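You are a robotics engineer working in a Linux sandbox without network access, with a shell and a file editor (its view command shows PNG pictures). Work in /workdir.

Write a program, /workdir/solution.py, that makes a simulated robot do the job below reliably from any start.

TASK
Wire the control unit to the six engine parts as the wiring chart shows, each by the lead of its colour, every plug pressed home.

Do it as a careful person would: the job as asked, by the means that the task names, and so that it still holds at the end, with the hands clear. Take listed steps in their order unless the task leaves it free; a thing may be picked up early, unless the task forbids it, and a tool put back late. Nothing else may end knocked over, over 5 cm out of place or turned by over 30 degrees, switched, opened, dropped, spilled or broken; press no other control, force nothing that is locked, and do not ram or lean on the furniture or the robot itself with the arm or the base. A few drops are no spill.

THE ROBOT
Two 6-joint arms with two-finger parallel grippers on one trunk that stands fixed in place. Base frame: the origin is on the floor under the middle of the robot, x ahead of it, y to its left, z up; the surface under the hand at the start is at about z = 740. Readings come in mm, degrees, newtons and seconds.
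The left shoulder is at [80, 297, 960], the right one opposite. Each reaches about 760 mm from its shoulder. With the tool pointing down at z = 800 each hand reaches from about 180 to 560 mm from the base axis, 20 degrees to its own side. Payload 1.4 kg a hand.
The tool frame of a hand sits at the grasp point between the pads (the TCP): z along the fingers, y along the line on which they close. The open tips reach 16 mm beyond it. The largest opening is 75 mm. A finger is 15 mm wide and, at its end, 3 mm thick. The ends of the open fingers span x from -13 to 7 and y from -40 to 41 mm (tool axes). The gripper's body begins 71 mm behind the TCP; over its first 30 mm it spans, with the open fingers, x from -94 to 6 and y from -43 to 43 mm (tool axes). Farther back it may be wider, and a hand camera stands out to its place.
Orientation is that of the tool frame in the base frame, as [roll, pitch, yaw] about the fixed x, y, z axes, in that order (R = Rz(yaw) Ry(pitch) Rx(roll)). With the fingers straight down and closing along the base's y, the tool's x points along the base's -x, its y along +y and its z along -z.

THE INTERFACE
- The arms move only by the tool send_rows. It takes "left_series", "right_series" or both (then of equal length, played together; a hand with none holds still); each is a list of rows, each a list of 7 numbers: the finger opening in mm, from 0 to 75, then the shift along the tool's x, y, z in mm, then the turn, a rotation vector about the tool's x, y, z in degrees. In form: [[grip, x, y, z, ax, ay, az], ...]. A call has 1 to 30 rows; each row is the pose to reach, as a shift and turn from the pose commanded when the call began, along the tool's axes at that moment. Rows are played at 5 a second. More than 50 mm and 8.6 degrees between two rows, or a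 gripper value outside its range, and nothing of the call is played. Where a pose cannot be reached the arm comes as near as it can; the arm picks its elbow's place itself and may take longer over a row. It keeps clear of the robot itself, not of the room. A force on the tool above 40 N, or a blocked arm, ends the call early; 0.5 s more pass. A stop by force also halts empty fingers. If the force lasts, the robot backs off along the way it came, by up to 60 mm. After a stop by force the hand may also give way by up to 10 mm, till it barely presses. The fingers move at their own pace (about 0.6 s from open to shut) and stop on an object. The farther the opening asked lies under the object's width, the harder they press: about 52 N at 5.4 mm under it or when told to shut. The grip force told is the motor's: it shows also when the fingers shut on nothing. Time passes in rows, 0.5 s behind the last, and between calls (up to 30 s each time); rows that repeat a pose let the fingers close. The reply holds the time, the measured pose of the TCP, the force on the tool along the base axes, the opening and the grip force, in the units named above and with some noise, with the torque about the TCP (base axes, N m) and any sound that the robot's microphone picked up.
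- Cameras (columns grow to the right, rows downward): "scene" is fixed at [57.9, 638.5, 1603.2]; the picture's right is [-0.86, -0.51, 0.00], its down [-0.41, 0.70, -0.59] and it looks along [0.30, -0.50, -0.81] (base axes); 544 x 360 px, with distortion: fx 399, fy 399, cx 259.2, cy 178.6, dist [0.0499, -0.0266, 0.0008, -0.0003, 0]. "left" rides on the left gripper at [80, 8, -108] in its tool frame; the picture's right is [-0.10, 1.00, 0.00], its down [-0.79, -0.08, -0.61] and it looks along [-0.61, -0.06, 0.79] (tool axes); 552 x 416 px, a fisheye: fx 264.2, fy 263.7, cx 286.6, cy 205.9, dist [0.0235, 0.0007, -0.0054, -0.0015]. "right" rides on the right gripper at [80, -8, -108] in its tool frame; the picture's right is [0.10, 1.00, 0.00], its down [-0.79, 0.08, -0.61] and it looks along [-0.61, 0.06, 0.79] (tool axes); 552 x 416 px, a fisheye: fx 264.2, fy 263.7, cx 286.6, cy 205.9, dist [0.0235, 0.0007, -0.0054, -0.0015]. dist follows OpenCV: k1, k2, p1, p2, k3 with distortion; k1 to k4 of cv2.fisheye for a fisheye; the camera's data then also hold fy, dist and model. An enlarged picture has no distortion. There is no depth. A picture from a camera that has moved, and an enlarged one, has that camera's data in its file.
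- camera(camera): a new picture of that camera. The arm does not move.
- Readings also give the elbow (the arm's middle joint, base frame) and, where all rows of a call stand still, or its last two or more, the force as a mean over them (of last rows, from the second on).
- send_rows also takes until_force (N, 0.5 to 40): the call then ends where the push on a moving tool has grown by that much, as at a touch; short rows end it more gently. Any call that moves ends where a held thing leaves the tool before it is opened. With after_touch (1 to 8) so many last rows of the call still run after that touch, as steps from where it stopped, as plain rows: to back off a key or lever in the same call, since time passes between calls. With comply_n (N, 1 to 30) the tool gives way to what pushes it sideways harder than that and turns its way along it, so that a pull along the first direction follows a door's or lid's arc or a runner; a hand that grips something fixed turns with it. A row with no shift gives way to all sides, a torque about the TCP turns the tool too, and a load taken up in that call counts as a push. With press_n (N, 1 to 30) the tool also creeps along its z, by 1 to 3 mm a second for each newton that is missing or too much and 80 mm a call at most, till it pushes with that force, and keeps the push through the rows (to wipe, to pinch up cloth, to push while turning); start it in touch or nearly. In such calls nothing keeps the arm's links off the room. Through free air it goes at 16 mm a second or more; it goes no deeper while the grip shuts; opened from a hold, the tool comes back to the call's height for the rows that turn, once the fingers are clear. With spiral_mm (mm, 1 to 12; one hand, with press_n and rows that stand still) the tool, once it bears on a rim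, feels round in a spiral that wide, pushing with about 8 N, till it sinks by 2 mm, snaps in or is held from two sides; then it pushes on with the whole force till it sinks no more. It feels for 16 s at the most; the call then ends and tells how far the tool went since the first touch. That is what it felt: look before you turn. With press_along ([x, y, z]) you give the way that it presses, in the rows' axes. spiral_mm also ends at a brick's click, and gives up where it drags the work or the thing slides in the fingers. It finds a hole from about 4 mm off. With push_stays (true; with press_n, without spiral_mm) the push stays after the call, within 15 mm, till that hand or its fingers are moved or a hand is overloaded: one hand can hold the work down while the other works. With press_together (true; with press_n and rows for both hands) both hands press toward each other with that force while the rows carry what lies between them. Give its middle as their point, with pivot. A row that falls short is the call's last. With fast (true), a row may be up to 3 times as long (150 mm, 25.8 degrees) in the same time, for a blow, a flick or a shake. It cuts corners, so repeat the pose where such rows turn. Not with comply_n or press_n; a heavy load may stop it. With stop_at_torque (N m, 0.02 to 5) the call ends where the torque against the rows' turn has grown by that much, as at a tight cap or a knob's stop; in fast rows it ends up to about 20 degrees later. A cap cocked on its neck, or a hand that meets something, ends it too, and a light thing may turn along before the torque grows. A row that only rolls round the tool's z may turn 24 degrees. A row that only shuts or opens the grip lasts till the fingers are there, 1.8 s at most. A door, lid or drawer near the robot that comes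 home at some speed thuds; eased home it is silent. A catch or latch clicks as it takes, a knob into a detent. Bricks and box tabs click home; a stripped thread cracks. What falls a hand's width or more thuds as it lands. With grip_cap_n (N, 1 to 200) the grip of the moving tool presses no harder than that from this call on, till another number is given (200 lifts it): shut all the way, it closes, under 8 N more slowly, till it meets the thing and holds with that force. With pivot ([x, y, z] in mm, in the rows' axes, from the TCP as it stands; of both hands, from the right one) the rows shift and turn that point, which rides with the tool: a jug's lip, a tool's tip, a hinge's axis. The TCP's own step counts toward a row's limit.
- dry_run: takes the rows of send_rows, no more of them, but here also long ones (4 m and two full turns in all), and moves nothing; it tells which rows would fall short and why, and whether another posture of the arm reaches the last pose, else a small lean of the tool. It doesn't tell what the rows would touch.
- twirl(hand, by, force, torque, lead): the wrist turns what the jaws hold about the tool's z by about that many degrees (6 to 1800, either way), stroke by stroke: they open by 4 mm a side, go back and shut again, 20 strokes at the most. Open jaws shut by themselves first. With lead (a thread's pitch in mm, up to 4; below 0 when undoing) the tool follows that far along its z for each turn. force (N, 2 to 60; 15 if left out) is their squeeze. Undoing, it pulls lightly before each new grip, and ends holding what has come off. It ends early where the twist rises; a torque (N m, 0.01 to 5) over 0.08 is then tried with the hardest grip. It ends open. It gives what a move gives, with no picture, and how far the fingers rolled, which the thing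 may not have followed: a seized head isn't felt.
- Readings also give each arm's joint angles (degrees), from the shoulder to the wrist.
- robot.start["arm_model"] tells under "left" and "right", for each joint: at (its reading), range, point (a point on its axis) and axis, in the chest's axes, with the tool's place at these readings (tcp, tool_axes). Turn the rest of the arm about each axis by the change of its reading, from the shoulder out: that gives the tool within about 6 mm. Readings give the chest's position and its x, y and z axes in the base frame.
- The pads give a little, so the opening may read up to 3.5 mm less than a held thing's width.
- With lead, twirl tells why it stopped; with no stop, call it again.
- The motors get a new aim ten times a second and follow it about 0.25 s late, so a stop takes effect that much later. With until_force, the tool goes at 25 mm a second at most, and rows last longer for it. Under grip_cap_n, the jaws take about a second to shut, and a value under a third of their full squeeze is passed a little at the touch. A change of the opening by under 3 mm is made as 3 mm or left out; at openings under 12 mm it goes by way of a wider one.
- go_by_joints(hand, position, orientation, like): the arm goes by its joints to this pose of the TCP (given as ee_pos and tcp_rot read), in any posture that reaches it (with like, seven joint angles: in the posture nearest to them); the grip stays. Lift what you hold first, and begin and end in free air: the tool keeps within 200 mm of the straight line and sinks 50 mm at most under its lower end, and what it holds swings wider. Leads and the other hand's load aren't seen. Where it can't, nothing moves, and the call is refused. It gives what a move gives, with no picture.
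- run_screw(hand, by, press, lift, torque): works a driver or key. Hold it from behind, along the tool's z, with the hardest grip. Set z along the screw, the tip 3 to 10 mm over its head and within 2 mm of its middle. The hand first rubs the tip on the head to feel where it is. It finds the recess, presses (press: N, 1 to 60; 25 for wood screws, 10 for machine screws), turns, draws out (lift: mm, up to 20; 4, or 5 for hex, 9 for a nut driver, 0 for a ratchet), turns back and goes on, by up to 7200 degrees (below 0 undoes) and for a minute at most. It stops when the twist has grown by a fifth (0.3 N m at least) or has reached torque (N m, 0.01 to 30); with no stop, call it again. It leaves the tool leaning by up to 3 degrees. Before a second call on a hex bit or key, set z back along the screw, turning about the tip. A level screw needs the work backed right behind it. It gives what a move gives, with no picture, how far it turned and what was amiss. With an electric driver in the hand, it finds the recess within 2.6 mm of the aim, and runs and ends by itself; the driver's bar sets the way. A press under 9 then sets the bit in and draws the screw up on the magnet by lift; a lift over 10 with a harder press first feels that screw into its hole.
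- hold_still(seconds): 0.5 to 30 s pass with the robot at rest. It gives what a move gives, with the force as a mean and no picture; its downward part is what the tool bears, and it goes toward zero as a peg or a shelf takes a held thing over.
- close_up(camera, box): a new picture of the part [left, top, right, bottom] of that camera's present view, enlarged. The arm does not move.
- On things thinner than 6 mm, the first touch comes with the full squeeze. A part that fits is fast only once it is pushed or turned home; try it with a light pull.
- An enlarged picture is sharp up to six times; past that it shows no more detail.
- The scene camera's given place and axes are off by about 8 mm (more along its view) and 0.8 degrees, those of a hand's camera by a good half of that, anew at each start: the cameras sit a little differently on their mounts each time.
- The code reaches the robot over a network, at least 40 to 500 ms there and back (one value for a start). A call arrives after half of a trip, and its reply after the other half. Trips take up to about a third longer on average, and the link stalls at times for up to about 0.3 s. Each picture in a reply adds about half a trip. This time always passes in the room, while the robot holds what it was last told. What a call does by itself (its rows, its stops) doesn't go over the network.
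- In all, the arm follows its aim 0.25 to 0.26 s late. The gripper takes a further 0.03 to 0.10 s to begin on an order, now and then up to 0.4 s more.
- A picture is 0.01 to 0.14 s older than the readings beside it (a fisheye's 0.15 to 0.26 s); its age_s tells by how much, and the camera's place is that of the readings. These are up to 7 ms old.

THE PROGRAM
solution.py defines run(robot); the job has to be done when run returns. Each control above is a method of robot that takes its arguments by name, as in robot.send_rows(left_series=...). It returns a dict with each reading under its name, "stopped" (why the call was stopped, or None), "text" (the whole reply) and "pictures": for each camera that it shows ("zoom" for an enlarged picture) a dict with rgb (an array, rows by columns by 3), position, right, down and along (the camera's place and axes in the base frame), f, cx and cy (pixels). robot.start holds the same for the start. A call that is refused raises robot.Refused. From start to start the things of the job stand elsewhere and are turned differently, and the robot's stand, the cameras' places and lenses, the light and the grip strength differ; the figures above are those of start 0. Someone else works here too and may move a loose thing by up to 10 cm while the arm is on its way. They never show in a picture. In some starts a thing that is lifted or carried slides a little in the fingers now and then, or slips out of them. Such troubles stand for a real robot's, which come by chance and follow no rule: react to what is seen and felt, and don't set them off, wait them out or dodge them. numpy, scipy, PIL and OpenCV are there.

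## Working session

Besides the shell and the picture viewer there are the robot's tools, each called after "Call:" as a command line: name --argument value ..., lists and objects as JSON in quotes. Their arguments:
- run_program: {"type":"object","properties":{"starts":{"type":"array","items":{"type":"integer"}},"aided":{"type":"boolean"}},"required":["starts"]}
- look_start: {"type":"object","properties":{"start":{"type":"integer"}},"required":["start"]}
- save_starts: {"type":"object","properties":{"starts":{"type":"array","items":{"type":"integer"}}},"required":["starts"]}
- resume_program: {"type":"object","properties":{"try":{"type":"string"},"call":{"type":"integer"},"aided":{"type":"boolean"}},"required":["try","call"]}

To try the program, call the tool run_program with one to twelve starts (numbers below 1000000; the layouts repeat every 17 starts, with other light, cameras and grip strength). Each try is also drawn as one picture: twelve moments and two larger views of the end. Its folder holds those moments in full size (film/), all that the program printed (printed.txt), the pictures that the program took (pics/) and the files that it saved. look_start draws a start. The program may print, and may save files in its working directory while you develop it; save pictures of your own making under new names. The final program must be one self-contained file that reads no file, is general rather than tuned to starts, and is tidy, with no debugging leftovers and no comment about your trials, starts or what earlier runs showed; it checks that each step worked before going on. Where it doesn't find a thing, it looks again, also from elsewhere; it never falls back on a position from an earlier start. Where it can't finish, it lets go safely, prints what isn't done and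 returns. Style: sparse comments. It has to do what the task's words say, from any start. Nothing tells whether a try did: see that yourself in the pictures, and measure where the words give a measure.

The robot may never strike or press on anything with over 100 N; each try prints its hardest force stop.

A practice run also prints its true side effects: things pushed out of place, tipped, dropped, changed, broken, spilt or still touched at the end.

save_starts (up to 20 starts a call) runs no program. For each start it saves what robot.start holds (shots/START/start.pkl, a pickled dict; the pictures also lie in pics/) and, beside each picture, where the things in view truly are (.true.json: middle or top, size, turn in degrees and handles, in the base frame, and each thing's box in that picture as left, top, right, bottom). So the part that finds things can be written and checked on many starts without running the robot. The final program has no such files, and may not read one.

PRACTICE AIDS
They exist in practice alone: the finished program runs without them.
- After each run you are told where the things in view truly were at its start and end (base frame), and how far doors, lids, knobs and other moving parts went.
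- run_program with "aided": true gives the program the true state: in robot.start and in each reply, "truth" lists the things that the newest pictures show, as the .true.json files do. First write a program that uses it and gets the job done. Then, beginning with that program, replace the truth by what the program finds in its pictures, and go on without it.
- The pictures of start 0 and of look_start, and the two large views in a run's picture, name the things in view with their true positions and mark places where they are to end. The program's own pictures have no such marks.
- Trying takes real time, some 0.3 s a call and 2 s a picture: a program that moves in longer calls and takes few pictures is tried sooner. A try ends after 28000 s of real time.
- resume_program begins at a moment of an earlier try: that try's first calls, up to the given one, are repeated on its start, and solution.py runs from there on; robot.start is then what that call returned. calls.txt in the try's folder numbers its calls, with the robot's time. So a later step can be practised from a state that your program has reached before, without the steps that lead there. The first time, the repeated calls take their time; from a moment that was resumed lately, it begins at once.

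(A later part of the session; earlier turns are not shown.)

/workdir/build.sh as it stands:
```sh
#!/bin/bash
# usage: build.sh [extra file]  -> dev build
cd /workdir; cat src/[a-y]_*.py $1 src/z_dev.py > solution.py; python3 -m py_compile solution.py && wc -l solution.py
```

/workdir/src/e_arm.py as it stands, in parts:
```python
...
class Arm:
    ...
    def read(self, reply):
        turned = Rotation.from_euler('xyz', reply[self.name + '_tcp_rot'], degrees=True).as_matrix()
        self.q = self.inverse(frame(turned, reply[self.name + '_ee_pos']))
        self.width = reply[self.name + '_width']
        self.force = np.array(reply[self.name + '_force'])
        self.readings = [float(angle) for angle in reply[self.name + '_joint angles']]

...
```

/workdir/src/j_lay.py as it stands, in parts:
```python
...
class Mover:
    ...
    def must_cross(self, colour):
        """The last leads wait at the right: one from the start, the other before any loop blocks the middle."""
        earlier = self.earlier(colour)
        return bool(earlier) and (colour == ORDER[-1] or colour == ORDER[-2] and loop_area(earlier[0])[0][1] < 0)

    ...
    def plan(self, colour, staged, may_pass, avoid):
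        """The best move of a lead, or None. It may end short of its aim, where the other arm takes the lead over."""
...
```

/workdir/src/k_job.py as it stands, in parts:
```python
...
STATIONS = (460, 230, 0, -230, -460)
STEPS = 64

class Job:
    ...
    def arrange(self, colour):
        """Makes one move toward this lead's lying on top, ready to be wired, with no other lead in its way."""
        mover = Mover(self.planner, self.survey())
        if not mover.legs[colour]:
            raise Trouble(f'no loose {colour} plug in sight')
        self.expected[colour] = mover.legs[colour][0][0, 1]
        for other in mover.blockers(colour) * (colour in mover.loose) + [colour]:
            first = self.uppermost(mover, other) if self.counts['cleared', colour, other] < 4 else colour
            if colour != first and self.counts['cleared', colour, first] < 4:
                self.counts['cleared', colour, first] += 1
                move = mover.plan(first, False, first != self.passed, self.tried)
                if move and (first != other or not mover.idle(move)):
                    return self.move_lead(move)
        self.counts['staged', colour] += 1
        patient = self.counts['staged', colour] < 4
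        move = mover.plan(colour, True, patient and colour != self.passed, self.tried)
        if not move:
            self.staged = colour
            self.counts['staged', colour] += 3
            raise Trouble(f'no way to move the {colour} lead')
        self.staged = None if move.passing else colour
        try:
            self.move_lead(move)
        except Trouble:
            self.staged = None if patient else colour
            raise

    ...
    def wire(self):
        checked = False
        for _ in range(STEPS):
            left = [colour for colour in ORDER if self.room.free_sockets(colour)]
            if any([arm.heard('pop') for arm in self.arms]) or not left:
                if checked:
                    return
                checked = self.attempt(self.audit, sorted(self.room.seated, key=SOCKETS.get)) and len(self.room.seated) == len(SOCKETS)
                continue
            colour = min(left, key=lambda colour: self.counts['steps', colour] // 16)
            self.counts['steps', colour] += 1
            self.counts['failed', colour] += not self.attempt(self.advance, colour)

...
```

```bash
cd /workdir && cat src/a_base.py src/e_arm.py src/f_room.py
```

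```text
"""Wires the control unit to the six engine parts, one plug at a time.

Lengths are in mm and angles in radians. The bench frame has its origin in the
middle of the row of socket mouths, x into the sockets and z up. A plug's frame
has its origin in the middle of its body, x along its nose and y across its width.
"""
from collections import Counter, namedtuple
from contextlib import suppress
from itertools import islice

import cv2
import numpy as np
from scipy.ndimage import gaussian_filter1d
from scipy.spatial import ConvexHull
from scipy.spatial.transform import Rotation

DEG = np.pi / 180
TABLE = 740.
SOCKET_HEIGHT = 47.
SOCKETS = {'PEDAL': 362., 'AIR': 266., 'OXYGEN': 176., '1': 100., '2': 60., '3': 20., '4': -20.,
           '5': -60., '6': -100., 'CRANK': -176., 'COIL': -258., 'THROTTLE': -362.}
CHART = {'blue': ('1', 'AIR'), 'red': ('2', 'PEDAL'), 'yellow': ('3', 'CRANK'),
         'green': ('4', 'OXYGEN'), 'orange': ('5', 'THROTTLE'), 'white': ('6', 'COIL')}
COLOURS = {name: colour for colour, names in CHART.items() for name in names}
BODY = np.array([12., 10., 7.])
NOSE_TIP = 22.
WOOD = np.array([170., 125., 72.])
X, Y, Z = np.eye(3)


class Trouble(Exception):
    """A step did not work; the caller looks again and retries."""


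# ---------------------------------------------------------------- geometry

def norm(v, **kw):
    return np.linalg.norm(v, axis=-1, **kw)


def unit(v):
    return v / np.maximum(norm(v, keepdims=True), 1e-12)


def ramp(v, zero, one):
    return np.clip((v - zero) / (one - zero), 0, 1)


def wrap(angle):
    return (angle + np.pi) % (2 * np.pi) - np.pi


def turn(v):
    return cv2.Rodrigues(np.asarray(v, float))[0]


def about(axis, angle):
    c, s = np.cos(angle), np.sin(angle)
    return np.array((((1, 0, 0), (0, c, -s), (0, s, c)), ((c, 0, s), (0, 1, 0), (-s, 0, c)), ((c, -s, 0), (s, c, 0), (0, 0, 1)))[axis])


def turn_of(R):
    return Rotation.from_matrix(R).as_rotvec()


def frame(R=None, p=(0, 0, 0)):
    T = np.eye(4)
    T[:3, 3] = p
    if R is not None:
        T[:3, :3] = R
    return T


def inv(T):
    return frame(T[:3, :3].T, -T[:3, :3].T @ T[:3, 3])


def apply(T, P):
    return np.asarray(P, float) @ T[:3, :3].T + T[:3, 3]


def shifted(T, d):
    return frame(T[:3, :3], T[:3, 3] + d)


def nudged(T, x):
    return T @ frame(turn(x[3:]), x[:3])


def difference(A, B):
    """The shift and turn, in A's axes, that lead from A to B."""
    D = inv(A) @ B
    return np.r_[D[:3, 3], turn_of(D[:3, :3])]


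def heading_of(T):
    return np.arctan2(T[1, 0], T[0, 0])


def tool_axes(heading, tilt):
    """Fingers down, then swung forward by tilt; the camera trails behind."""
    return turn(Z * heading) @ turn(-Y * tilt) @ np.diag([-1., 1, -1])


def corners(lo, hi):
    return np.array([(x, y, z) for x in (lo[0], hi[0]) for y in (lo[1], hi[1]) for z in (lo[2], hi[2])], float)


def planes_of(points):
    return np.unique(ConvexHull(points).equations.round(6), axis=0)


def hidden(P, eye, planes, margin=0.):
    """Which points a convex solid hides from the eye."""
    start = planes[:, :3] @ eye + planes[:, 3] - margin
    rate = (P - eye) @ planes[:, :3].T
    t = -start / np.where(np.abs(rate) < 1e-9, 1e-9, rate)
    enter = np.where(rate < 0, t, 0).max(-1).clip(0)
    return enter < np.where(rate >= 0, t, 1).min(-1).clip(None, 1)


def box_distance(P, lo, hi):
    d = np.maximum(np.subtract(lo, P), np.subtract(P, hi))
    return norm(np.maximum(d, 0)) + np.minimum(d.max(-1), 0)


# Cuts through a finger: tool z, the x of its sloping edge, its thickness.
FINGER = [(16, -4.3, 3), (-3, -22, 6.2), (-20, -38, 10.5), (-45, -66, 20), (-62, -94, 26)]
CAMERA_BODY = ((62, -26, -140), (108, 26, -94))
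HAND_BODY = ((-96, -47, -250), (7, 47, -60))


def gripper_solids(width):
    solids = [corners(*HAND_BODY)]
    for side in (1, -1):
        for pair in zip(FINGER, FINGER[1:]):
            solids.append(np.array([(x, side * (width / 2 + y), z)
                                    for z, far, thick in pair for x in (7, far) for y in (0, thick)]))
    return solids


# ---------------------------------------------------------------- arms

JOINTS = [0, 1, 3, 4, 5, 6]
STIFFNESS = np.array([80, 80, 80, 10, 10, 10]) * 1000.
FRICTION = np.array([.26, .62, .62, .36, .4, .38]) * DEG
# An arm's errors: joint offsets, sag under load, the camera's shift and turn on its mount, a shift of the whole arm.
USUAL_ERRORS = np.r_[np.zeros(7), [.35 * DEG] * 3, np.zeros(11)]
ERROR_SPREAD = np.r_[[.4 * DEG] * 3, [3 * DEG] * 3, [.25 * DEG] * 6, [5.] * 3, [.5 * DEG] * 3, [20.] * 3]


class Arm:
    """One arm: its kinematics, what is known of its errors, and its motion.

    Joint angles are the motors' readings; poses are true ones unless named otherwise."""

    def __init__(self, robot, name):
        self.robot, self.name = robot, name
        self.side = 1 if name == 'left' else -1
        model = robot.start['arm_model'][name]
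        points = np.array(model['point'])[JOINTS] + robot.start['chest position']
        self.signs = np.array([-self.side, 1, 1, 1, -self.side, -self.side])
        self.zero = np.array([0, 0, 0, 0, 90, 0])
        self.limits = np.sort(self.angles(np.array(model['range']).T), 0)
        q = self.angles(model['at'])
        self.base = np.r_[points[0, :2], points[1, 2]]
        self.offset = norm(points[1] - self.base)
        self.upper, self.fore = norm(np.diff(points[1:4], axis=0))
        self.crook = q[1] + q[2] - np.arccos((points[3, 2] - points[2, 2]) / self.fore)
        self.link = (points[4] - points[3]) @ about(2, q[0]) @ about(1, q[1:4].sum()) @ Z
        self.reach = np.zeros(3)
        wrist = self.forward(q)
        self.reach = apply(inv(wrist), np.add(model['tcp'], robot.start['chest position'])) * (1, 0, 1)
        self.errors = USUAL_ERRORS.copy()
        self.gain = None
        self.read(robot.start)
        self.aim = self.q.copy()
        self.grip, self.synced, self.way = 75., False, np.zeros(6)
        self.partner, self.sounds = None, ''
        self.lens = View(robot.start['pictures'][name], self)
        self.given_mount = inv(self.forward(self.q)) @ self.lens.reported
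        table = apply(inv(self.lens.reported), np.mgrid[240:450:5, -200:400:5, TABLE:TABLE + 1].reshape(3, -1).T)
        self.gain = WOOD / np.median(sample(self.lens.rgb, self.lens.project(table[self.lens.sees(table, 8.)])), 0)

    def angles(self, degrees):
        return (np.asarray(degrees, float)[..., JOINTS] - self.zero) * self.signs * DEG

    def chain(self, q):
        """The tool's pose and each joint's point and axis."""
        R = about(2, q[0])
        shoulder = self.base + R[:, 0] * self.offset
        elbow = shoulder + R @ about(1, q[1])[:, 2] * self.upper
        pitch = elbow + R @ about(1, q[1] + q[2] - self.crook)[:, 2] * self.fore
        link = R @ about(1, q[1] + q[2] + q[3])
        wrist = pitch + link[:, 2] * self.link
        tool = link @ about(0, q[4]) @ about(2, q[5])
        return (frame(tool, wrist + tool @ self.reach), np.array([self.base, shoulder, elbow, pitch, wrist, wrist]),
                np.array([Z, R[:, 1], R[:, 1], R[:, 1], link[:, 0], tool[:, 2]]))

    def forward(self, q):
        return self.chain(q)[0]

    def jacobian(self, q, point):
        _, points, axes = self.chain(q)
        return np.r_[np.cross(axes, point - points).T, axes.T]

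    def inverse(self, T):
        wrist = T[:3, 3] - T[:3, :3] @ self.reach - self.base
        azimuth = np.arctan2(wrist[1], wrist[0])
        M = about(2, -azimuth) @ T[:3, :3]
        pitch = np.arctan2(M[0, 2], M[2, 2]) % (2 * np.pi)
        out = np.hypot(*wrist[:2]) - self.offset - self.link * np.sin(pitch)
        up = wrist[2] - self.link * np.cos(pitch)
        cosine = (out ** 2 + up ** 2 - self.upper ** 2 - self.fore ** 2) / (2 * self.upper * self.fore)
        bend = np.arccos(np.clip(cosine, -1, 1))
        lift = np.arctan2(out, up) - np.arctan2(self.fore * np.sin(bend), self.upper + self.fore * np.cos(bend))
        elbow = bend + self.crook
        return np.array([azimuth, lift, elbow, pitch - lift - elbow, -np.arcsin(np.clip(M[1, 2], -1, 1)),
                         np.arctan2(M[1, 0], M[1, 1])])

    def room(self, q):
        """The least angle left to a joint's limit, to a stretched elbow or to the robot's own body."""
        return min((q - self.limits[0]).min(), (self.limits[1] - q).min(), q[2] - self.crook - 14 * DEG,
                   146 * DEG - q[2], 61 * DEG + self.side * q[0])

    def motor(self, T):
        """The middle of the motor that stands out ahead of the wrist."""
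        _, points, axes = self.chain(self.inverse(T))
        return points[4] - 75 * axes[4]

    def loads(self, q):
        T, points, axes = self.chain(q)
        lever = T[:3, 3] - T[:3, :3] @ self.reach / 2 - points
        return (axes[:, 1] * lever[:, 0] - axes[:, 0] * lever[:, 1]) / 400

    def bent(self, q):
        return self.errors[:6] + self.errors[6:12] * self.loads(q)

    def true_pose(self, q):
        return shifted(self.forward(q + self.bent(q)), self.errors[18:])

    def solve(self, T):
        q = self.inverse(shifted(T, -self.errors[18:]))
        return q - self.bent(q - self.bent(q))

    @property
    def pose(self):
        return self.true_pose(self.q)

    @property
    def mount(self):
        return frame(turn(self.errors[15:18]) @ self.given_mount[:3, :3], self.given_mount[:3, 3] + self.errors[12:15])

    def read(self, reply):
        turned = Rotation.from_euler('xyz', reply[self.name + '_tcp_rot'], degrees=True).as_matrix()
        self.q = self.inverse(frame(turned, reply[self.name + '_ee_pos']))
        self.width = reply[self.name + '_width']
        self.force = np.array(reply[self.name + '_force'])
        self.readings = [float(angle) for angle in reply[self.name + '_joint angles']]

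    def call(self, control, **arguments):
        try:
            reply = getattr(self.robot, control)(**arguments)
        except self.robot.Refused as refusal:
            raise Trouble(f'the {self.name} arm refused: {refusal}') from None
        self.sounds += str(reply.get('heard') or '')
        if reply.get('heard'): log('HEARD', reply['heard'])
        return reply

    def heard(self, sound):
        """Whether this sound has come since the last time of asking."""
        came, self.sounds = sound in self.sounds, self.sounds.replace(sound, '')
        return came

    def play(self, aims, grip=None):
        """Commands these joint angles, one a row."""
        self.grip = self.grip if grip is None else grip
        aims = [step for a, b in zip([self.aim] + aims, aims) for step in self.steps(a, b, 40)]
        for first in range(0, len(aims), 30):
            part, start = aims[first:first + 30], self.forward(self.aim)
            rows = [[float(v) for v in (self.grip, *difference(start, self.forward(q)) / (1, 1, 1, DEG, DEG, DEG))] for q in part]
            reply = self.call('send_rows', **{self.name + '_series': rows})
            self.read(reply)
            self.aim = part[-1].copy()
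            if reply['stopped'] or 'out of reach' in reply['text']:
                for arm in (self, self.partner) if reply['stopped'] else (self,):
                    arm.read(reply)
                    arm.aim, arm.synced = arm.q.copy(), False
                raise Trouble(f'the {self.name} arm stopped short: {reply["stopped"] or "out of reach"}')

    def sync(self):
        """Rows count from the commanded pose, so after a stop it is set anew, in free air."""
        T = self.forward(self.q)
        turned = Rotation.from_matrix(T[:3, :3]).as_euler('xyz', degrees=True)
        q = self.q
        reply = self.call('go_by_joints', hand=self.name, position=T[:3, 3].tolist(), orientation=turned.tolist(), like=self.readings)
        self.read(reply)
        self.aim, self.synced = q, not reply['stopped']

    def steps(self, start, end, stride):
        """Joint angles from start to end, with the tool moving by stride (mm) at most."""
        move = difference(self.forward(start), self.forward(end))
        count = int(max(norm(move[:3]), 300 * norm(move[3:]), 300 * np.abs(end - start).max()) / stride) + 1
        return [start + (end - start) * k / count for k in range(1, count + 1)]

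    def follow(self, path, grip=None, stride=30., rest=0):
        """Moves through these joint angles, aiming ahead by what friction holds each joint back."""
        aims, at = [], self.q
        for q in path:
            self.way = np.where(np.abs(q - at) > .3 * DEG, np.sign(q - at), self.way)
            aims += [step + self.way * FRICTION for step in self.steps(at, q, stride)]
            at = q
        self.play(aims + aims[-1:] * rest, grip)

    def glide(self, T, grip=None, stride=5.):
        q = self.solve(T)
        if self.room(q) < -2 * DEG:
            raise Trouble(f'the {self.name} arm cannot reach that far')
        self.follow([q], grip, stride)

    def creep(self, shift, stride=3.):
        """Shifts the command without turning it, so that joints which keep their direction keep their lag."""
        start, count = self.forward(self.aim), int(norm(shift) / stride) + 1
        self.play([self.inverse(shifted(start, shift * k / count)) for k in range(1, count + 1)])

    def leaning(self, q, point, force):
        """The aim at which the soft joints, standing at q, press a point of the tool with this force."""
        return q + self.jacobian(q, apply(self.forward(q), point))[:3].T @ force / STIFFNESS

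    def set_grip(self, grip):
        self.play([self.aim] * 4, grip)

    def look(self):
        return View(self.call('camera', camera=self.name)['pictures'][self.name], self)

    def zoom(self, point, half):
        """An enlarged picture of what lies within half (mm) of a point in the camera frame."""
        u, v = self.lens.project(np.asarray(point, float))
        reach = max(half * self.lens.f[0] / norm(point), 44)
        width, height = self.lens.size
        u, v = np.clip(u, reach, width - reach), np.clip(v, reach, height - reach)
        box = [int(round(value)) for value in (u - reach, v - reach, u + reach, v + reach)]
        return View(self.call('close_up', camera=self.name, box=box)['pictures']['zoom'], self)


class Calibration:
    """The bench's place and both arms' errors, from every sight of the bench so far."""

    PLAY = .15 * DEG

    def __init__(self, arms):
        self.arms, self.sights, self.fingers = arms, [], {}
        self.bench = None

    def count(self, arm):
        return sum(sight[0] is arm for sight in self.sights)

    def add(self, view, T, information):
        if self.bench is None:
            seen = view.pose @ T
            self.bench = frame(turn(Z * heading_of(seen)), (*seen[:2, 3], TABLE + SOCKET_HEIGHT))
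        covariance = 2 * np.linalg.inv(information + 1e-6 * np.eye(6))
        covariance[4, 4] += (1.5 * DEG) ** 2
        self.sights.append((view.arm, view.q, T, covariance))
        self.update(4 if self.count(view.arm) < 6 else 1)

    def update(self, rounds):
        size = len(USUAL_ERRORS)
        for _ in range(rounds):
            spread = np.r_[1e3, 1e3, 1, ERROR_SPREAD, ERROR_SPREAD]
            A = np.diag(1 / spread ** 2)
            b = np.concatenate([np.zeros(3)] + [USUAL_ERRORS - arm.errors for arm in self.arms]) / spread ** 2
            for n, arm in enumerate(self.arms):
                own = 3 + n * size + np.arange(size)
                for J, r, weight in self.evidence(arm):
                    index = np.r_[:3, own]
                    A[np.ix_(index, index)] += J.T @ weight @ J
                    b[index] += J.T @ weight @ r
            step = np.linalg.solve(A, b)
            self.bench = frame(turn(Z * step[2]) @ self.bench[:3, :3], self.bench[:3, 3] + (*step[:2], 0))
            for arm, change in zip(self.arms, step[3:].reshape(2, -1)):
                arm.errors = arm.errors + change

    def evidence(self, arm):
        """Each measurement's derivatives (by the bench's place and the arm's errors), misfit and weight."""
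        q = arm.lens.q
        read = arm.forward(q)[:3, 3]
        joints = arm.jacobian(q, read)[:3]
        yield (np.c_[np.zeros((3, 3)), joints, joints * arm.loads(q), np.zeros((3, 6)), np.eye(3)],
               read - arm.true_pose(q)[:3, 3], np.eye(3) / 6 ** 2)
        if arm in self.fingers:
            yield np.eye(24)[15:18], self.fingers[arm] - arm.mount[:3, 3], np.eye(3) / .3 ** 2
        for q, T, covariance in (sight[1:] for sight in self.sights if sight[0] is arm):
            tool = arm.true_pose(q)
            camera = tool @ arm.mount
            seen, axes = camera @ T, tool[:3, :3]
            back = np.kron(np.eye(2), seen[:3, :3].T)
            joints = back @ arm.jacobian(q + arm.bent(q), seen[:3, 3] - arm.errors[18:])
            mount = back @ np.block([[axes, np.cross(axes.T, seen[:3, 3] - camera[:3, 3]).T], [np.zeros((3, 3)), axes]])
            weight = np.linalg.inv(covariance + self.PLAY ** 2 * joints @ joints.T)
            r = difference(seen, self.bench)
            yield (np.c_[-back[:, [0, 1, 5]], joints, joints * arm.loads(q), mount, back[:, :3]], r,
                   weight / (1 + r @ weight @ r / 30 * (self.count(arm) > 5)))


# ---------------------------------------------------------------- what the hands must keep clear of

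BENCH_BOXES = [((8, -445, -46), (125, 445, -40)), ((14, -400, -40), (120, 400, 35)), ((20, -420, -40), (120, 400, 54)),
               ((30, -290, -40), (100, -226, 68)), ((36, 336, -40), (100, 392, 128)), ((140, -230, -46), (300, 230, 500))]
BENCH_BOXES += [((0, y - 12, -9), (14, y + 12, 9)) for y in SOCKETS.values()]
ROBOT_BOX = ((-300, -450, 0), (160, 450, 905))
MOTOR_RADIUS = 40.


def gripper_points(width):
    """Points on the hand's surface, fingertips first."""
    points = []
    for z in (16, 11, 5, -3, -12, -20, -32, -45, -54, -62):
        far, thick = (np.interp(-z, [-cut[0] for cut in FINGER], [cut[k] for cut in FINGER]) for k in (1, 2))
        points += [(x, side * (width / 2 + y), z) for side in (1, -1) for y in (0, thick)
                   for x in np.linspace(7, far, 3 if z > -15 else 6)]
    for (x0, y0, z0), (x1, y1, z1) in (((-94, -44, -210), (7, 44, -70)), CAMERA_BODY):
        points += list(np.mgrid[x0:x1:5j, y0:y1:5j, z0:z1:5j].reshape(3, -1).T)
    return np.array(points)


class Room:
    """The fixed things round the hands, and the plugs that are home."""

    def __init__(self, calibration):
        self.calibration, self.seated, self.hands = calibration, {}, {}

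    @property
    def bench(self):
        return self.calibration.bench

    def socket(self, name, gap=0.):
        """A plug's pose with its body this far from the socket."""
        return self.bench @ frame(p=(-BODY[0] - gap, SOCKETS[name], 0))

    def free_sockets(self, colour):
        return [name for name in CHART[colour] if name not in self.seated]

    def on_table(self, place, height=0.):
        """A place on the map as a point in the base frame."""
        return apply(self.bench, (*place, height - SOCKET_HEIGHT))

    def mapped(self, point):
        return apply(inv(self.bench), point)[..., :2]

    def seated_plugs(self):
        return [frame(p=(-BODY[0], SOCKETS[name], 0)) for name in self.seated]

    def hand(self, T, width):
        if width not in self.hands:
            self.hands[width] = gripper_points(width)
        return apply(T, self.hands[width])

    def clearance(self, arm, T, width):
        """The gap between the hand and the room; the fingers alone may come down to the table."""
        points, motor = self.hand(T, round(width)), arm.motor(T)
        gap = min(box_distance(points, *ROBOT_BOX).min(), points[-250:, 2].min() - TABLE - 4, motor[2] - MOTOR_RADIUS - TABLE, 40)
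        if self.bench is None:
            return gap
        points, motor = apply(inv(self.bench), points), apply(inv(self.bench), motor)
        boxes = np.array(BENCH_BOXES + [((-36, SOCKETS[name] - 10, -7), (0, SOCKETS[name] + 10, 7)) for name in self.seated])
        return min(box_distance(points[points[:, 0] > -90, None], boxes[:, 0], boxes[:, 1]).min(initial=gap),
                   box_distance(motor, boxes[:, 0], boxes[:, 1]).min() - MOTOR_RADIUS)

    def strand_gap(self, T):
        """The gap between the open fingers and the cables that hang from seated plugs."""
        fingers = apply(inv(self.bench), self.hand(T, 34)[:-250])
        strands = [(x, SOCKETS[name], z) for name in self.seated for x, z in ((-36, 0), (-48, -2), (-60, -6), (-72, -13), (-84, -22))]
        return norm(fingers[:, None] - np.reshape(strands, (-1, 3))).min(initial=100)

    def above(self, arm, T, level, back):
        """Joint angles for a pose raised toward a level, drawn in to the shoulder where reach runs out."""
        near = self.bench is not None and apply(inv(self.bench), T[:3, 3])[0] > -120
        rise, inward = max(TABLE + level - T[2, 3], 0), unit((arm.base - T[:3, 3]) * (1, 1, 0))
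        for share in (1, .8, .6, .4, .2) if rise or back * near else ():
            for pull in (0, 25, 50, 80):
                q = arm.solve(shifted(T, Z * rise * share - X * back * near + inward * min(pull, rise * share / 2)))
                if arm.room(q) > 2 * DEG:
                    return [q]
        return []

    def route(self, arm, goal, width, heights):
        """Joint angles that lead to the goal: up to the first height, across to the second, and down."""
        start, end = arm.pose, arm.solve(goal)
        needed = min(12, self.clearance(arm, start, width) - 1, self.clearance(arm, goal, width) - 1)
        lowest = min(start[2, 3], goal[2, 3], TABLE + min(heights) - 20) - 2
        routes = []
        for extra in (0, 40, 90, 150):
            for back in (0, 35, 80):
                path = self.above(arm, start, heights[0] + extra, back) + self.above(arm, goal, heights[1] + extra, back) + [end]
                poses = [arm.true_pose(q) for a, b in zip([arm.q] + path, path) for q in arm.steps(a, b, 20)]
                margin = min(min(self.clearance(arm, T, width) - needed, T[2, 3] - lowest) for T in poses)
                if margin >= 0:
                    return path
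                routes.append((margin, path))
        margin, path = max(routes, key=lambda route: route[0])
        if margin < -6:
            raise Trouble(f'no clear way for the {arm.name} arm')
        return path
```

```bash
cd /workdir && cat src/g_map.py src/h_find.py; cat summ.py key.sh rng.sh last.sh
```

```text
# ---------------------------------------------------------------- leads on the table

CELL = 2.
CELLS = np.moveaxis(np.mgrid[-380:140:CELL, -680:680:CELL], 0, -1)
NEAR_EDGE, TABLE_END = -305., 615.
CABLE_RADIUS = 2.3
LEAD = 490.
STRIDE = 5.
# The way in which a thin cable shifts the wood's colour, and how far that may be off, in degrees.
TINTS = {'red': (-15, 22), 'orange': (36, 22), 'yellow': (100, 25), 'green': (165, 30), 'blue': (245, 35), 'white': (243, 30)}


def edge_gap(places):
    return np.minimum(places[..., 0] - NEAR_EDGE, TABLE_END - np.abs(places[..., 1]))


def bench_gap(places):
    return box_distance(places, (0, -452), (400, 452))


def on_map(image, places):
    return sample(image, (places[..., 1::-1] - CELLS[0, 0, ::-1]) / CELL)


def distances(mask):
    return CELL * cv2.distanceTransform(np.uint8(~mask), cv2.DIST_L2, 3).clip(0, 200)


def bearing(v):
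    return np.arctan2(v[..., 1], v[..., 0])


def compass(angle):
    return np.stack([np.cos(angle), np.sin(angle)], -1)


def disc(radius):
    r = int(radius / CELL + 1)
    weights = ramp(norm(np.moveaxis(np.mgrid[-r:r + 1, -r:r + 1], 0, -1)) * CELL, radius + 1, radius - 1)
    return (weights / weights.sum()).astype(np.float32)


def tints(rgb):
    """How much each pixel of a flat picture is tinted toward each lead's colour, against the wood round it."""
    logs, wood = np.log(np.maximum(rgb, 0) + 8), np.float32(likeness(rgb, 'wood') > .9)[..., None]
    ground = cv2.GaussianBlur(np.dstack([logs * wood, wood]), (0, 0), 9) + 1e-3 * np.r_[np.log(WOOD + 8), 1]
    red, green, blue = np.moveaxis(cv2.GaussianBlur(logs, (0, 0), .6) - ground[..., :3] / ground[..., 3:], -1, 0)
    way, size = np.arctan2(green - blue, red - green), np.hypot(green - blue, red - green)
    masks = {colour: ramp(size, .07, .26) * ramp(np.abs(wrap(way - angle * DEG)), (off + 10) * DEG, (off - 6) * DEG)
             for colour, (angle, off) in TINTS.items()}
    masks['white'] *= ramp(red + green, -.1, .15)
    masks['blue'] *= ramp(red - blue, -.25, -.6) * ramp(red, 0, -.15)
    return {colour: np.float32(mask) for colour, mask in masks.items()}


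def trace(mask, start, headings, length):
    """The smooth path from a plug's middle that keeps best to a cable."""
    ridge = cv2.GaussianBlur(mask, (0, 0), .9)
    ridge = np.minimum(1.3 * ridge, 1) - .5 * cv2.GaussianBlur(mask, (0, 0), 4)
    bends = np.array([0, 5, -5, 11, -11, 20, -20]) * DEG
    paths, scores = np.tile(start[:2], (len(headings), 1, 1)), np.zeros(len(headings))
    for step in range(int(length / STRIDE)):
        options = bends[:3] if step < 5 else bends
        ahead = (headings[:, None] + options).ravel()
        places = paths[:, -1].repeat(len(options), 0) + STRIDE * compass(ahead)
        gains = (scores[:, None] - 2.5 * options ** 2).ravel() + on_map(ridge, places) * (step > 3)
        order = np.argsort(-gains)
        _, first = np.unique(np.rint(np.c_[places / 2.5, wrap(ahead) / .15])[order] @ (1e6, 1e3, 1), return_index=True)
        keep = order[np.sort(first)[:500]]
        paths, headings, scores = np.concatenate([paths[keep // len(options)], places[keep, None]], 1), ahead[keep], gains[keep]
    return paths[0]


class Survey:
    """The table from above, in the bench frame, pieced together from wide pictures."""

    def __init__(self, room):
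        self.room, self.range = room, np.full(CELLS.shape[:2], 620.)
        self.cables, self.bodies = ({colour: np.zeros(CELLS.shape[:2], np.float32) for colour in CHART} for _ in range(2))

    def add(self, view):
        T = inv(view.pose) @ self.room.bench
        points = apply(T, np.dstack([CELLS, np.full(CELLS.shape[:2], CABLE_RADIUS - SOCKET_HEIGHT)]))
        nearer = (norm(points) < self.range) & (np.minimum(edge_gap(CELLS), bench_gap(CELLS)) > -5)
        nearer[nearer] = view.sees(points[nearer], 6.)
        rgb, eye = sample(view.rgb, view.project(points)), inv(T)[:3, 3]
        self.range[nearer] = norm(points)[nearer]
        for colour, tint in tints(rgb).items():
            body = likeness(rgb, colour) * (ramp(tint, .2, .6) if colour == 'white' else 1)
            for name in set(CHART[colour]) & set(self.room.seated):
                plug = np.array([-BODY[0], SOCKETS[name]])
                body[norm(CELLS - plug - (plug - eye[:2]) * SOCKET_HEIGHT / eye[2]) < 24] = 0
            self.cables[colour][nearer], self.bodies[colour][nearer] = tint[nearer], body[nearer]

    def blobs(self, colour):
        """Where plugs of a colour may lie, the likeliest first."""
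        mask = self.bodies[colour]
        full = cv2.filter2D(mask, -1, disc(10)) - .6 * np.maximum(cv2.filter2D(mask, -1, disc(34)) - .3, 0)
        full = cv2.GaussianBlur(full, (0, 0), 1.5)
        peaks = (full == cv2.dilate(full, np.ones((11, 11), np.uint8))) & (full > .4)
        return sorted(zip(full[peaks], CELLS[peaks]), key=lambda blob: -blob[0])

    def clutter(self, colours):
        return np.max([self.cables[colour] for colour in colours] + [np.zeros_like(self.range, np.float32)], 0)

    def gaps(self, colours):
        """How far each place is from leads of these colours."""
        count, labels, stats, _ = cv2.connectedComponentsWithStats(np.uint8(self.clutter(colours) > .5))
        return distances((labels > 0) & (stats[labels, cv2.CC_STAT_AREA] > 12))

    def legs(self, colour):
        """From each loose plug of a colour, the path of its cable to a little past the middle."""
        mask, found = self.cables[colour], []
        for full, place in self.blobs(colour)[:4]:
            path = trace(mask, place, np.arange(0, 360, 10) * DEG, LEAD / 2 + 15)
            found.append((full + on_map(mask, path[5:30]).mean(), path))
        found.sort(key=lambda leg: -leg[0])
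        log('legs', colour, [(score, path[0]) for score, path in found if score > .9])
        return [path for score, path in found if score > 1][:len(self.room.free_sockets(colour))]


# ---------------------------------------------------------------- finding loose plugs

def attitude(T):
    """A plug's heading, pitch and roll, with whichever face is up taken as its top."""
    heading, pitch, roll = Rotation.from_matrix(T[:3, :3]).as_euler('ZYX')
    return heading, pitch, wrap(2 * roll) / 2


def underside(T):
    return T[2, 3] - np.abs(T[2, :3]) @ (BODY - 1.5) - 1.5


ALONG = -5.
BESIDE = np.stack(np.meshgrid(np.arange(-44., 36, 2), (1, -1), (13., 16, 19, 22), (-4.5, 3, 9), indexing='ij'), -1)
BESIDE = np.stack([BESIDE[..., 0], BESIDE[..., 1] * BESIDE[..., 2], BESIDE[..., 3]], -1)


class Plug:
    """A loose plug, and what lies beside it, as seen in enlarged pictures."""

    def __init__(self, colour, place):
        self.colour, self.place, self.pose, self.sights = colour, place, None, []

    def look(self, arm, reach):
        """Looks for the plug within reach of its last place and tells whether it is there."""
        camera = arm.pose @ arm.mount
        view = arm.zoom(apply(inv(camera), self.place), 38 + reach)
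        starts, fits = list(match_lying(view, self.place, self.colour, reach)), []
        if self.pose is not None:
            T = inv(camera) @ self.pose
            starts.append(Patch(view, T[:3, 3], self.colour).match(T, 4))
        for (score, T), bonus in zip(starts, (.1, 0, .05)):
            fit, share = fit_plug(view, T, self.colour, [4, 4, 4, .08, .08, .1])
            fits.append((score + share + bonus, score, share, camera @ fit))
        _, score, share, pose = max(fits, key=lambda fit: fit[0])
        log('inspect', self.colour, score, share, pose[:3, 3], np.array(attitude(pose)) / DEG)
        if score + share < .55 or share < .35:
            return False
        if self.pose is not None and (norm(pose[:3, 3] - self.place) > 12 or pose[:3, 0] @ self.pose[:3, 0] < .9):
            self.sights = []
        self.pose, self.place = pose, pose[:3, 3]
        points = apply(frame(about(2, heading_of(pose)), self.place), BESIDE.reshape(-1, 3))
        inside, own, eye = apply(inv(camera), points), apply(inv(pose), points), apply(inv(pose), camera[:3, 3])
        rgb = sample(view.rgb, view.project(inside))
        filled = np.max([likeness(rgb, colour) for colour in (*CHART, 'dark')], 0) > .5
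        behind = own + 3 * (own - eye)
        seen = view.sees(inside, 1.5) & ~np.any([hidden(behind, eye, solid, 1.5) for solid in (BODY_SOLID, TAIL_SOLID, NOSE_SOLID)], 0)
        self.sights.append(np.where(seen, filled, 2).reshape(BESIDE.shape[:-1]))
        return True

    def landing(self):
        """How crowded the plug is, where along it the fingers best come down, and how much higher they must stay."""
        filled = (np.min(self.sights, 0) == 1).mean(2).max(1)
        x = BESIDE[:, 0, 0, 0, 0] - ALONG
        crowding, offset = min((filled[np.abs(x - offset) < 8, 1:].max() + .2 * bool(offset) + abs(offset) / 200, offset)
                               for offset in (0, -10, -18, -28, 12, 20, 28))
        return crowding, offset, 4. * (filled[(x > min(offset, 0) - 8) & (x < max(offset, 0) + 8), 0].max() > .3)

    def covered(self):
        """Whether a cable may lie over the plug's front."""
        return (np.min(self.sights, 0) == 1)[np.abs(BESIDE[:, 0, 0, 0, 0] - 8) < 16, ..., 1:].mean() > .03


import sys,glob,re,collections
for d in sorted(glob.glob('runs/'+sys.argv[1]+'_*'),key=lambda d:int(d.split('start')[1])):
    L=open(d+'/out.txt').read().split('\n'); n=int(d.split('start')[1]); out=[]
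    for l in L:
        w=l.split()
        if len(w)<2: continue
        if w[1]=='PLAN' and w[2] in('park','stage','hop'): out.append(w[2][0]+w[3][0].upper())
        elif w[1]=='SEATED': out.append('+'+w[2][:2])
        elif w[1]=='lay': out.append('lay'+('E' if float(w[-1])<16 else ''))
        elif w[1]=='TROUBLE': out.append('!'+w[0]+' '.join(w[2:])[:60].replace('the ','')+'!')
        elif w[1]=='HEARD' and w[2]!='snap': out.append('*'+w[0]+' '.join(w[2:]))
        elif 'Error' in l: out.append(l)
        elif w[1]=='cpu': out.append(w[0])
    print(n,f'L{n%17}',' '.join(out)[:int(sys.argv[2]) if len(sys.argv)>2 else 700],'|',open(d+'/printed.txt').read().strip()[-60:].replace('All twelve plugs are home.','OK'))
#!/bin/bash
# key.sh RUNDIR : key lines
grep -hE "PLAN|TROUBLE|SEATED|lay |REGRIP|order|stop|cpu|pop|Error|Refused|BENCH" runs/$1/out.txt | cut -c1-150
#!/bin/bash
# rng.sh RUN lo hi [grep pattern]
awk -v lo=$2 -v hi=$3 '{n=substr($1,2)+0; if(n>=lo&&n<=hi)print}' runs/$1/out.txt | grep -E "${4:-.}" | cut -c1-140 | head -45
#!/bin/bash
# last.sh N cols scale : montage of the last N pictures of the newest run
cd /workdir; d=$(ls -dt runs/* | head -1); python3 mont.py $d ${2:-3} ${3:-0.7} $(ls $d/pics/*.png | grep -v "/000_" | sort -V | tail -$1 | sed 's/.*\/\([0-9]*\)_.*/\1/' | sed 's/^0*//')
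```

```bash
cd /workdir && python3 - <<'E'
p='src/k_job.py'; s=open(p).read()
s=s.replace("STEPS = 64","STEPS = 80")
s=s.replace("self.counts['steps', colour] // 16","self.counts['steps', colour] // 20")
s=s.replace("move = mover.plan(first, False, first != self.passed, self.tried)","move = mover.plan(first, False, first != self.passed and mover.must_cross(first), self.tried)")
open(p,'w').write(s)
E
./build.sh; mkdir -p old/src029; cp src/* old/src029/
```

```text
2183 solution.py
```

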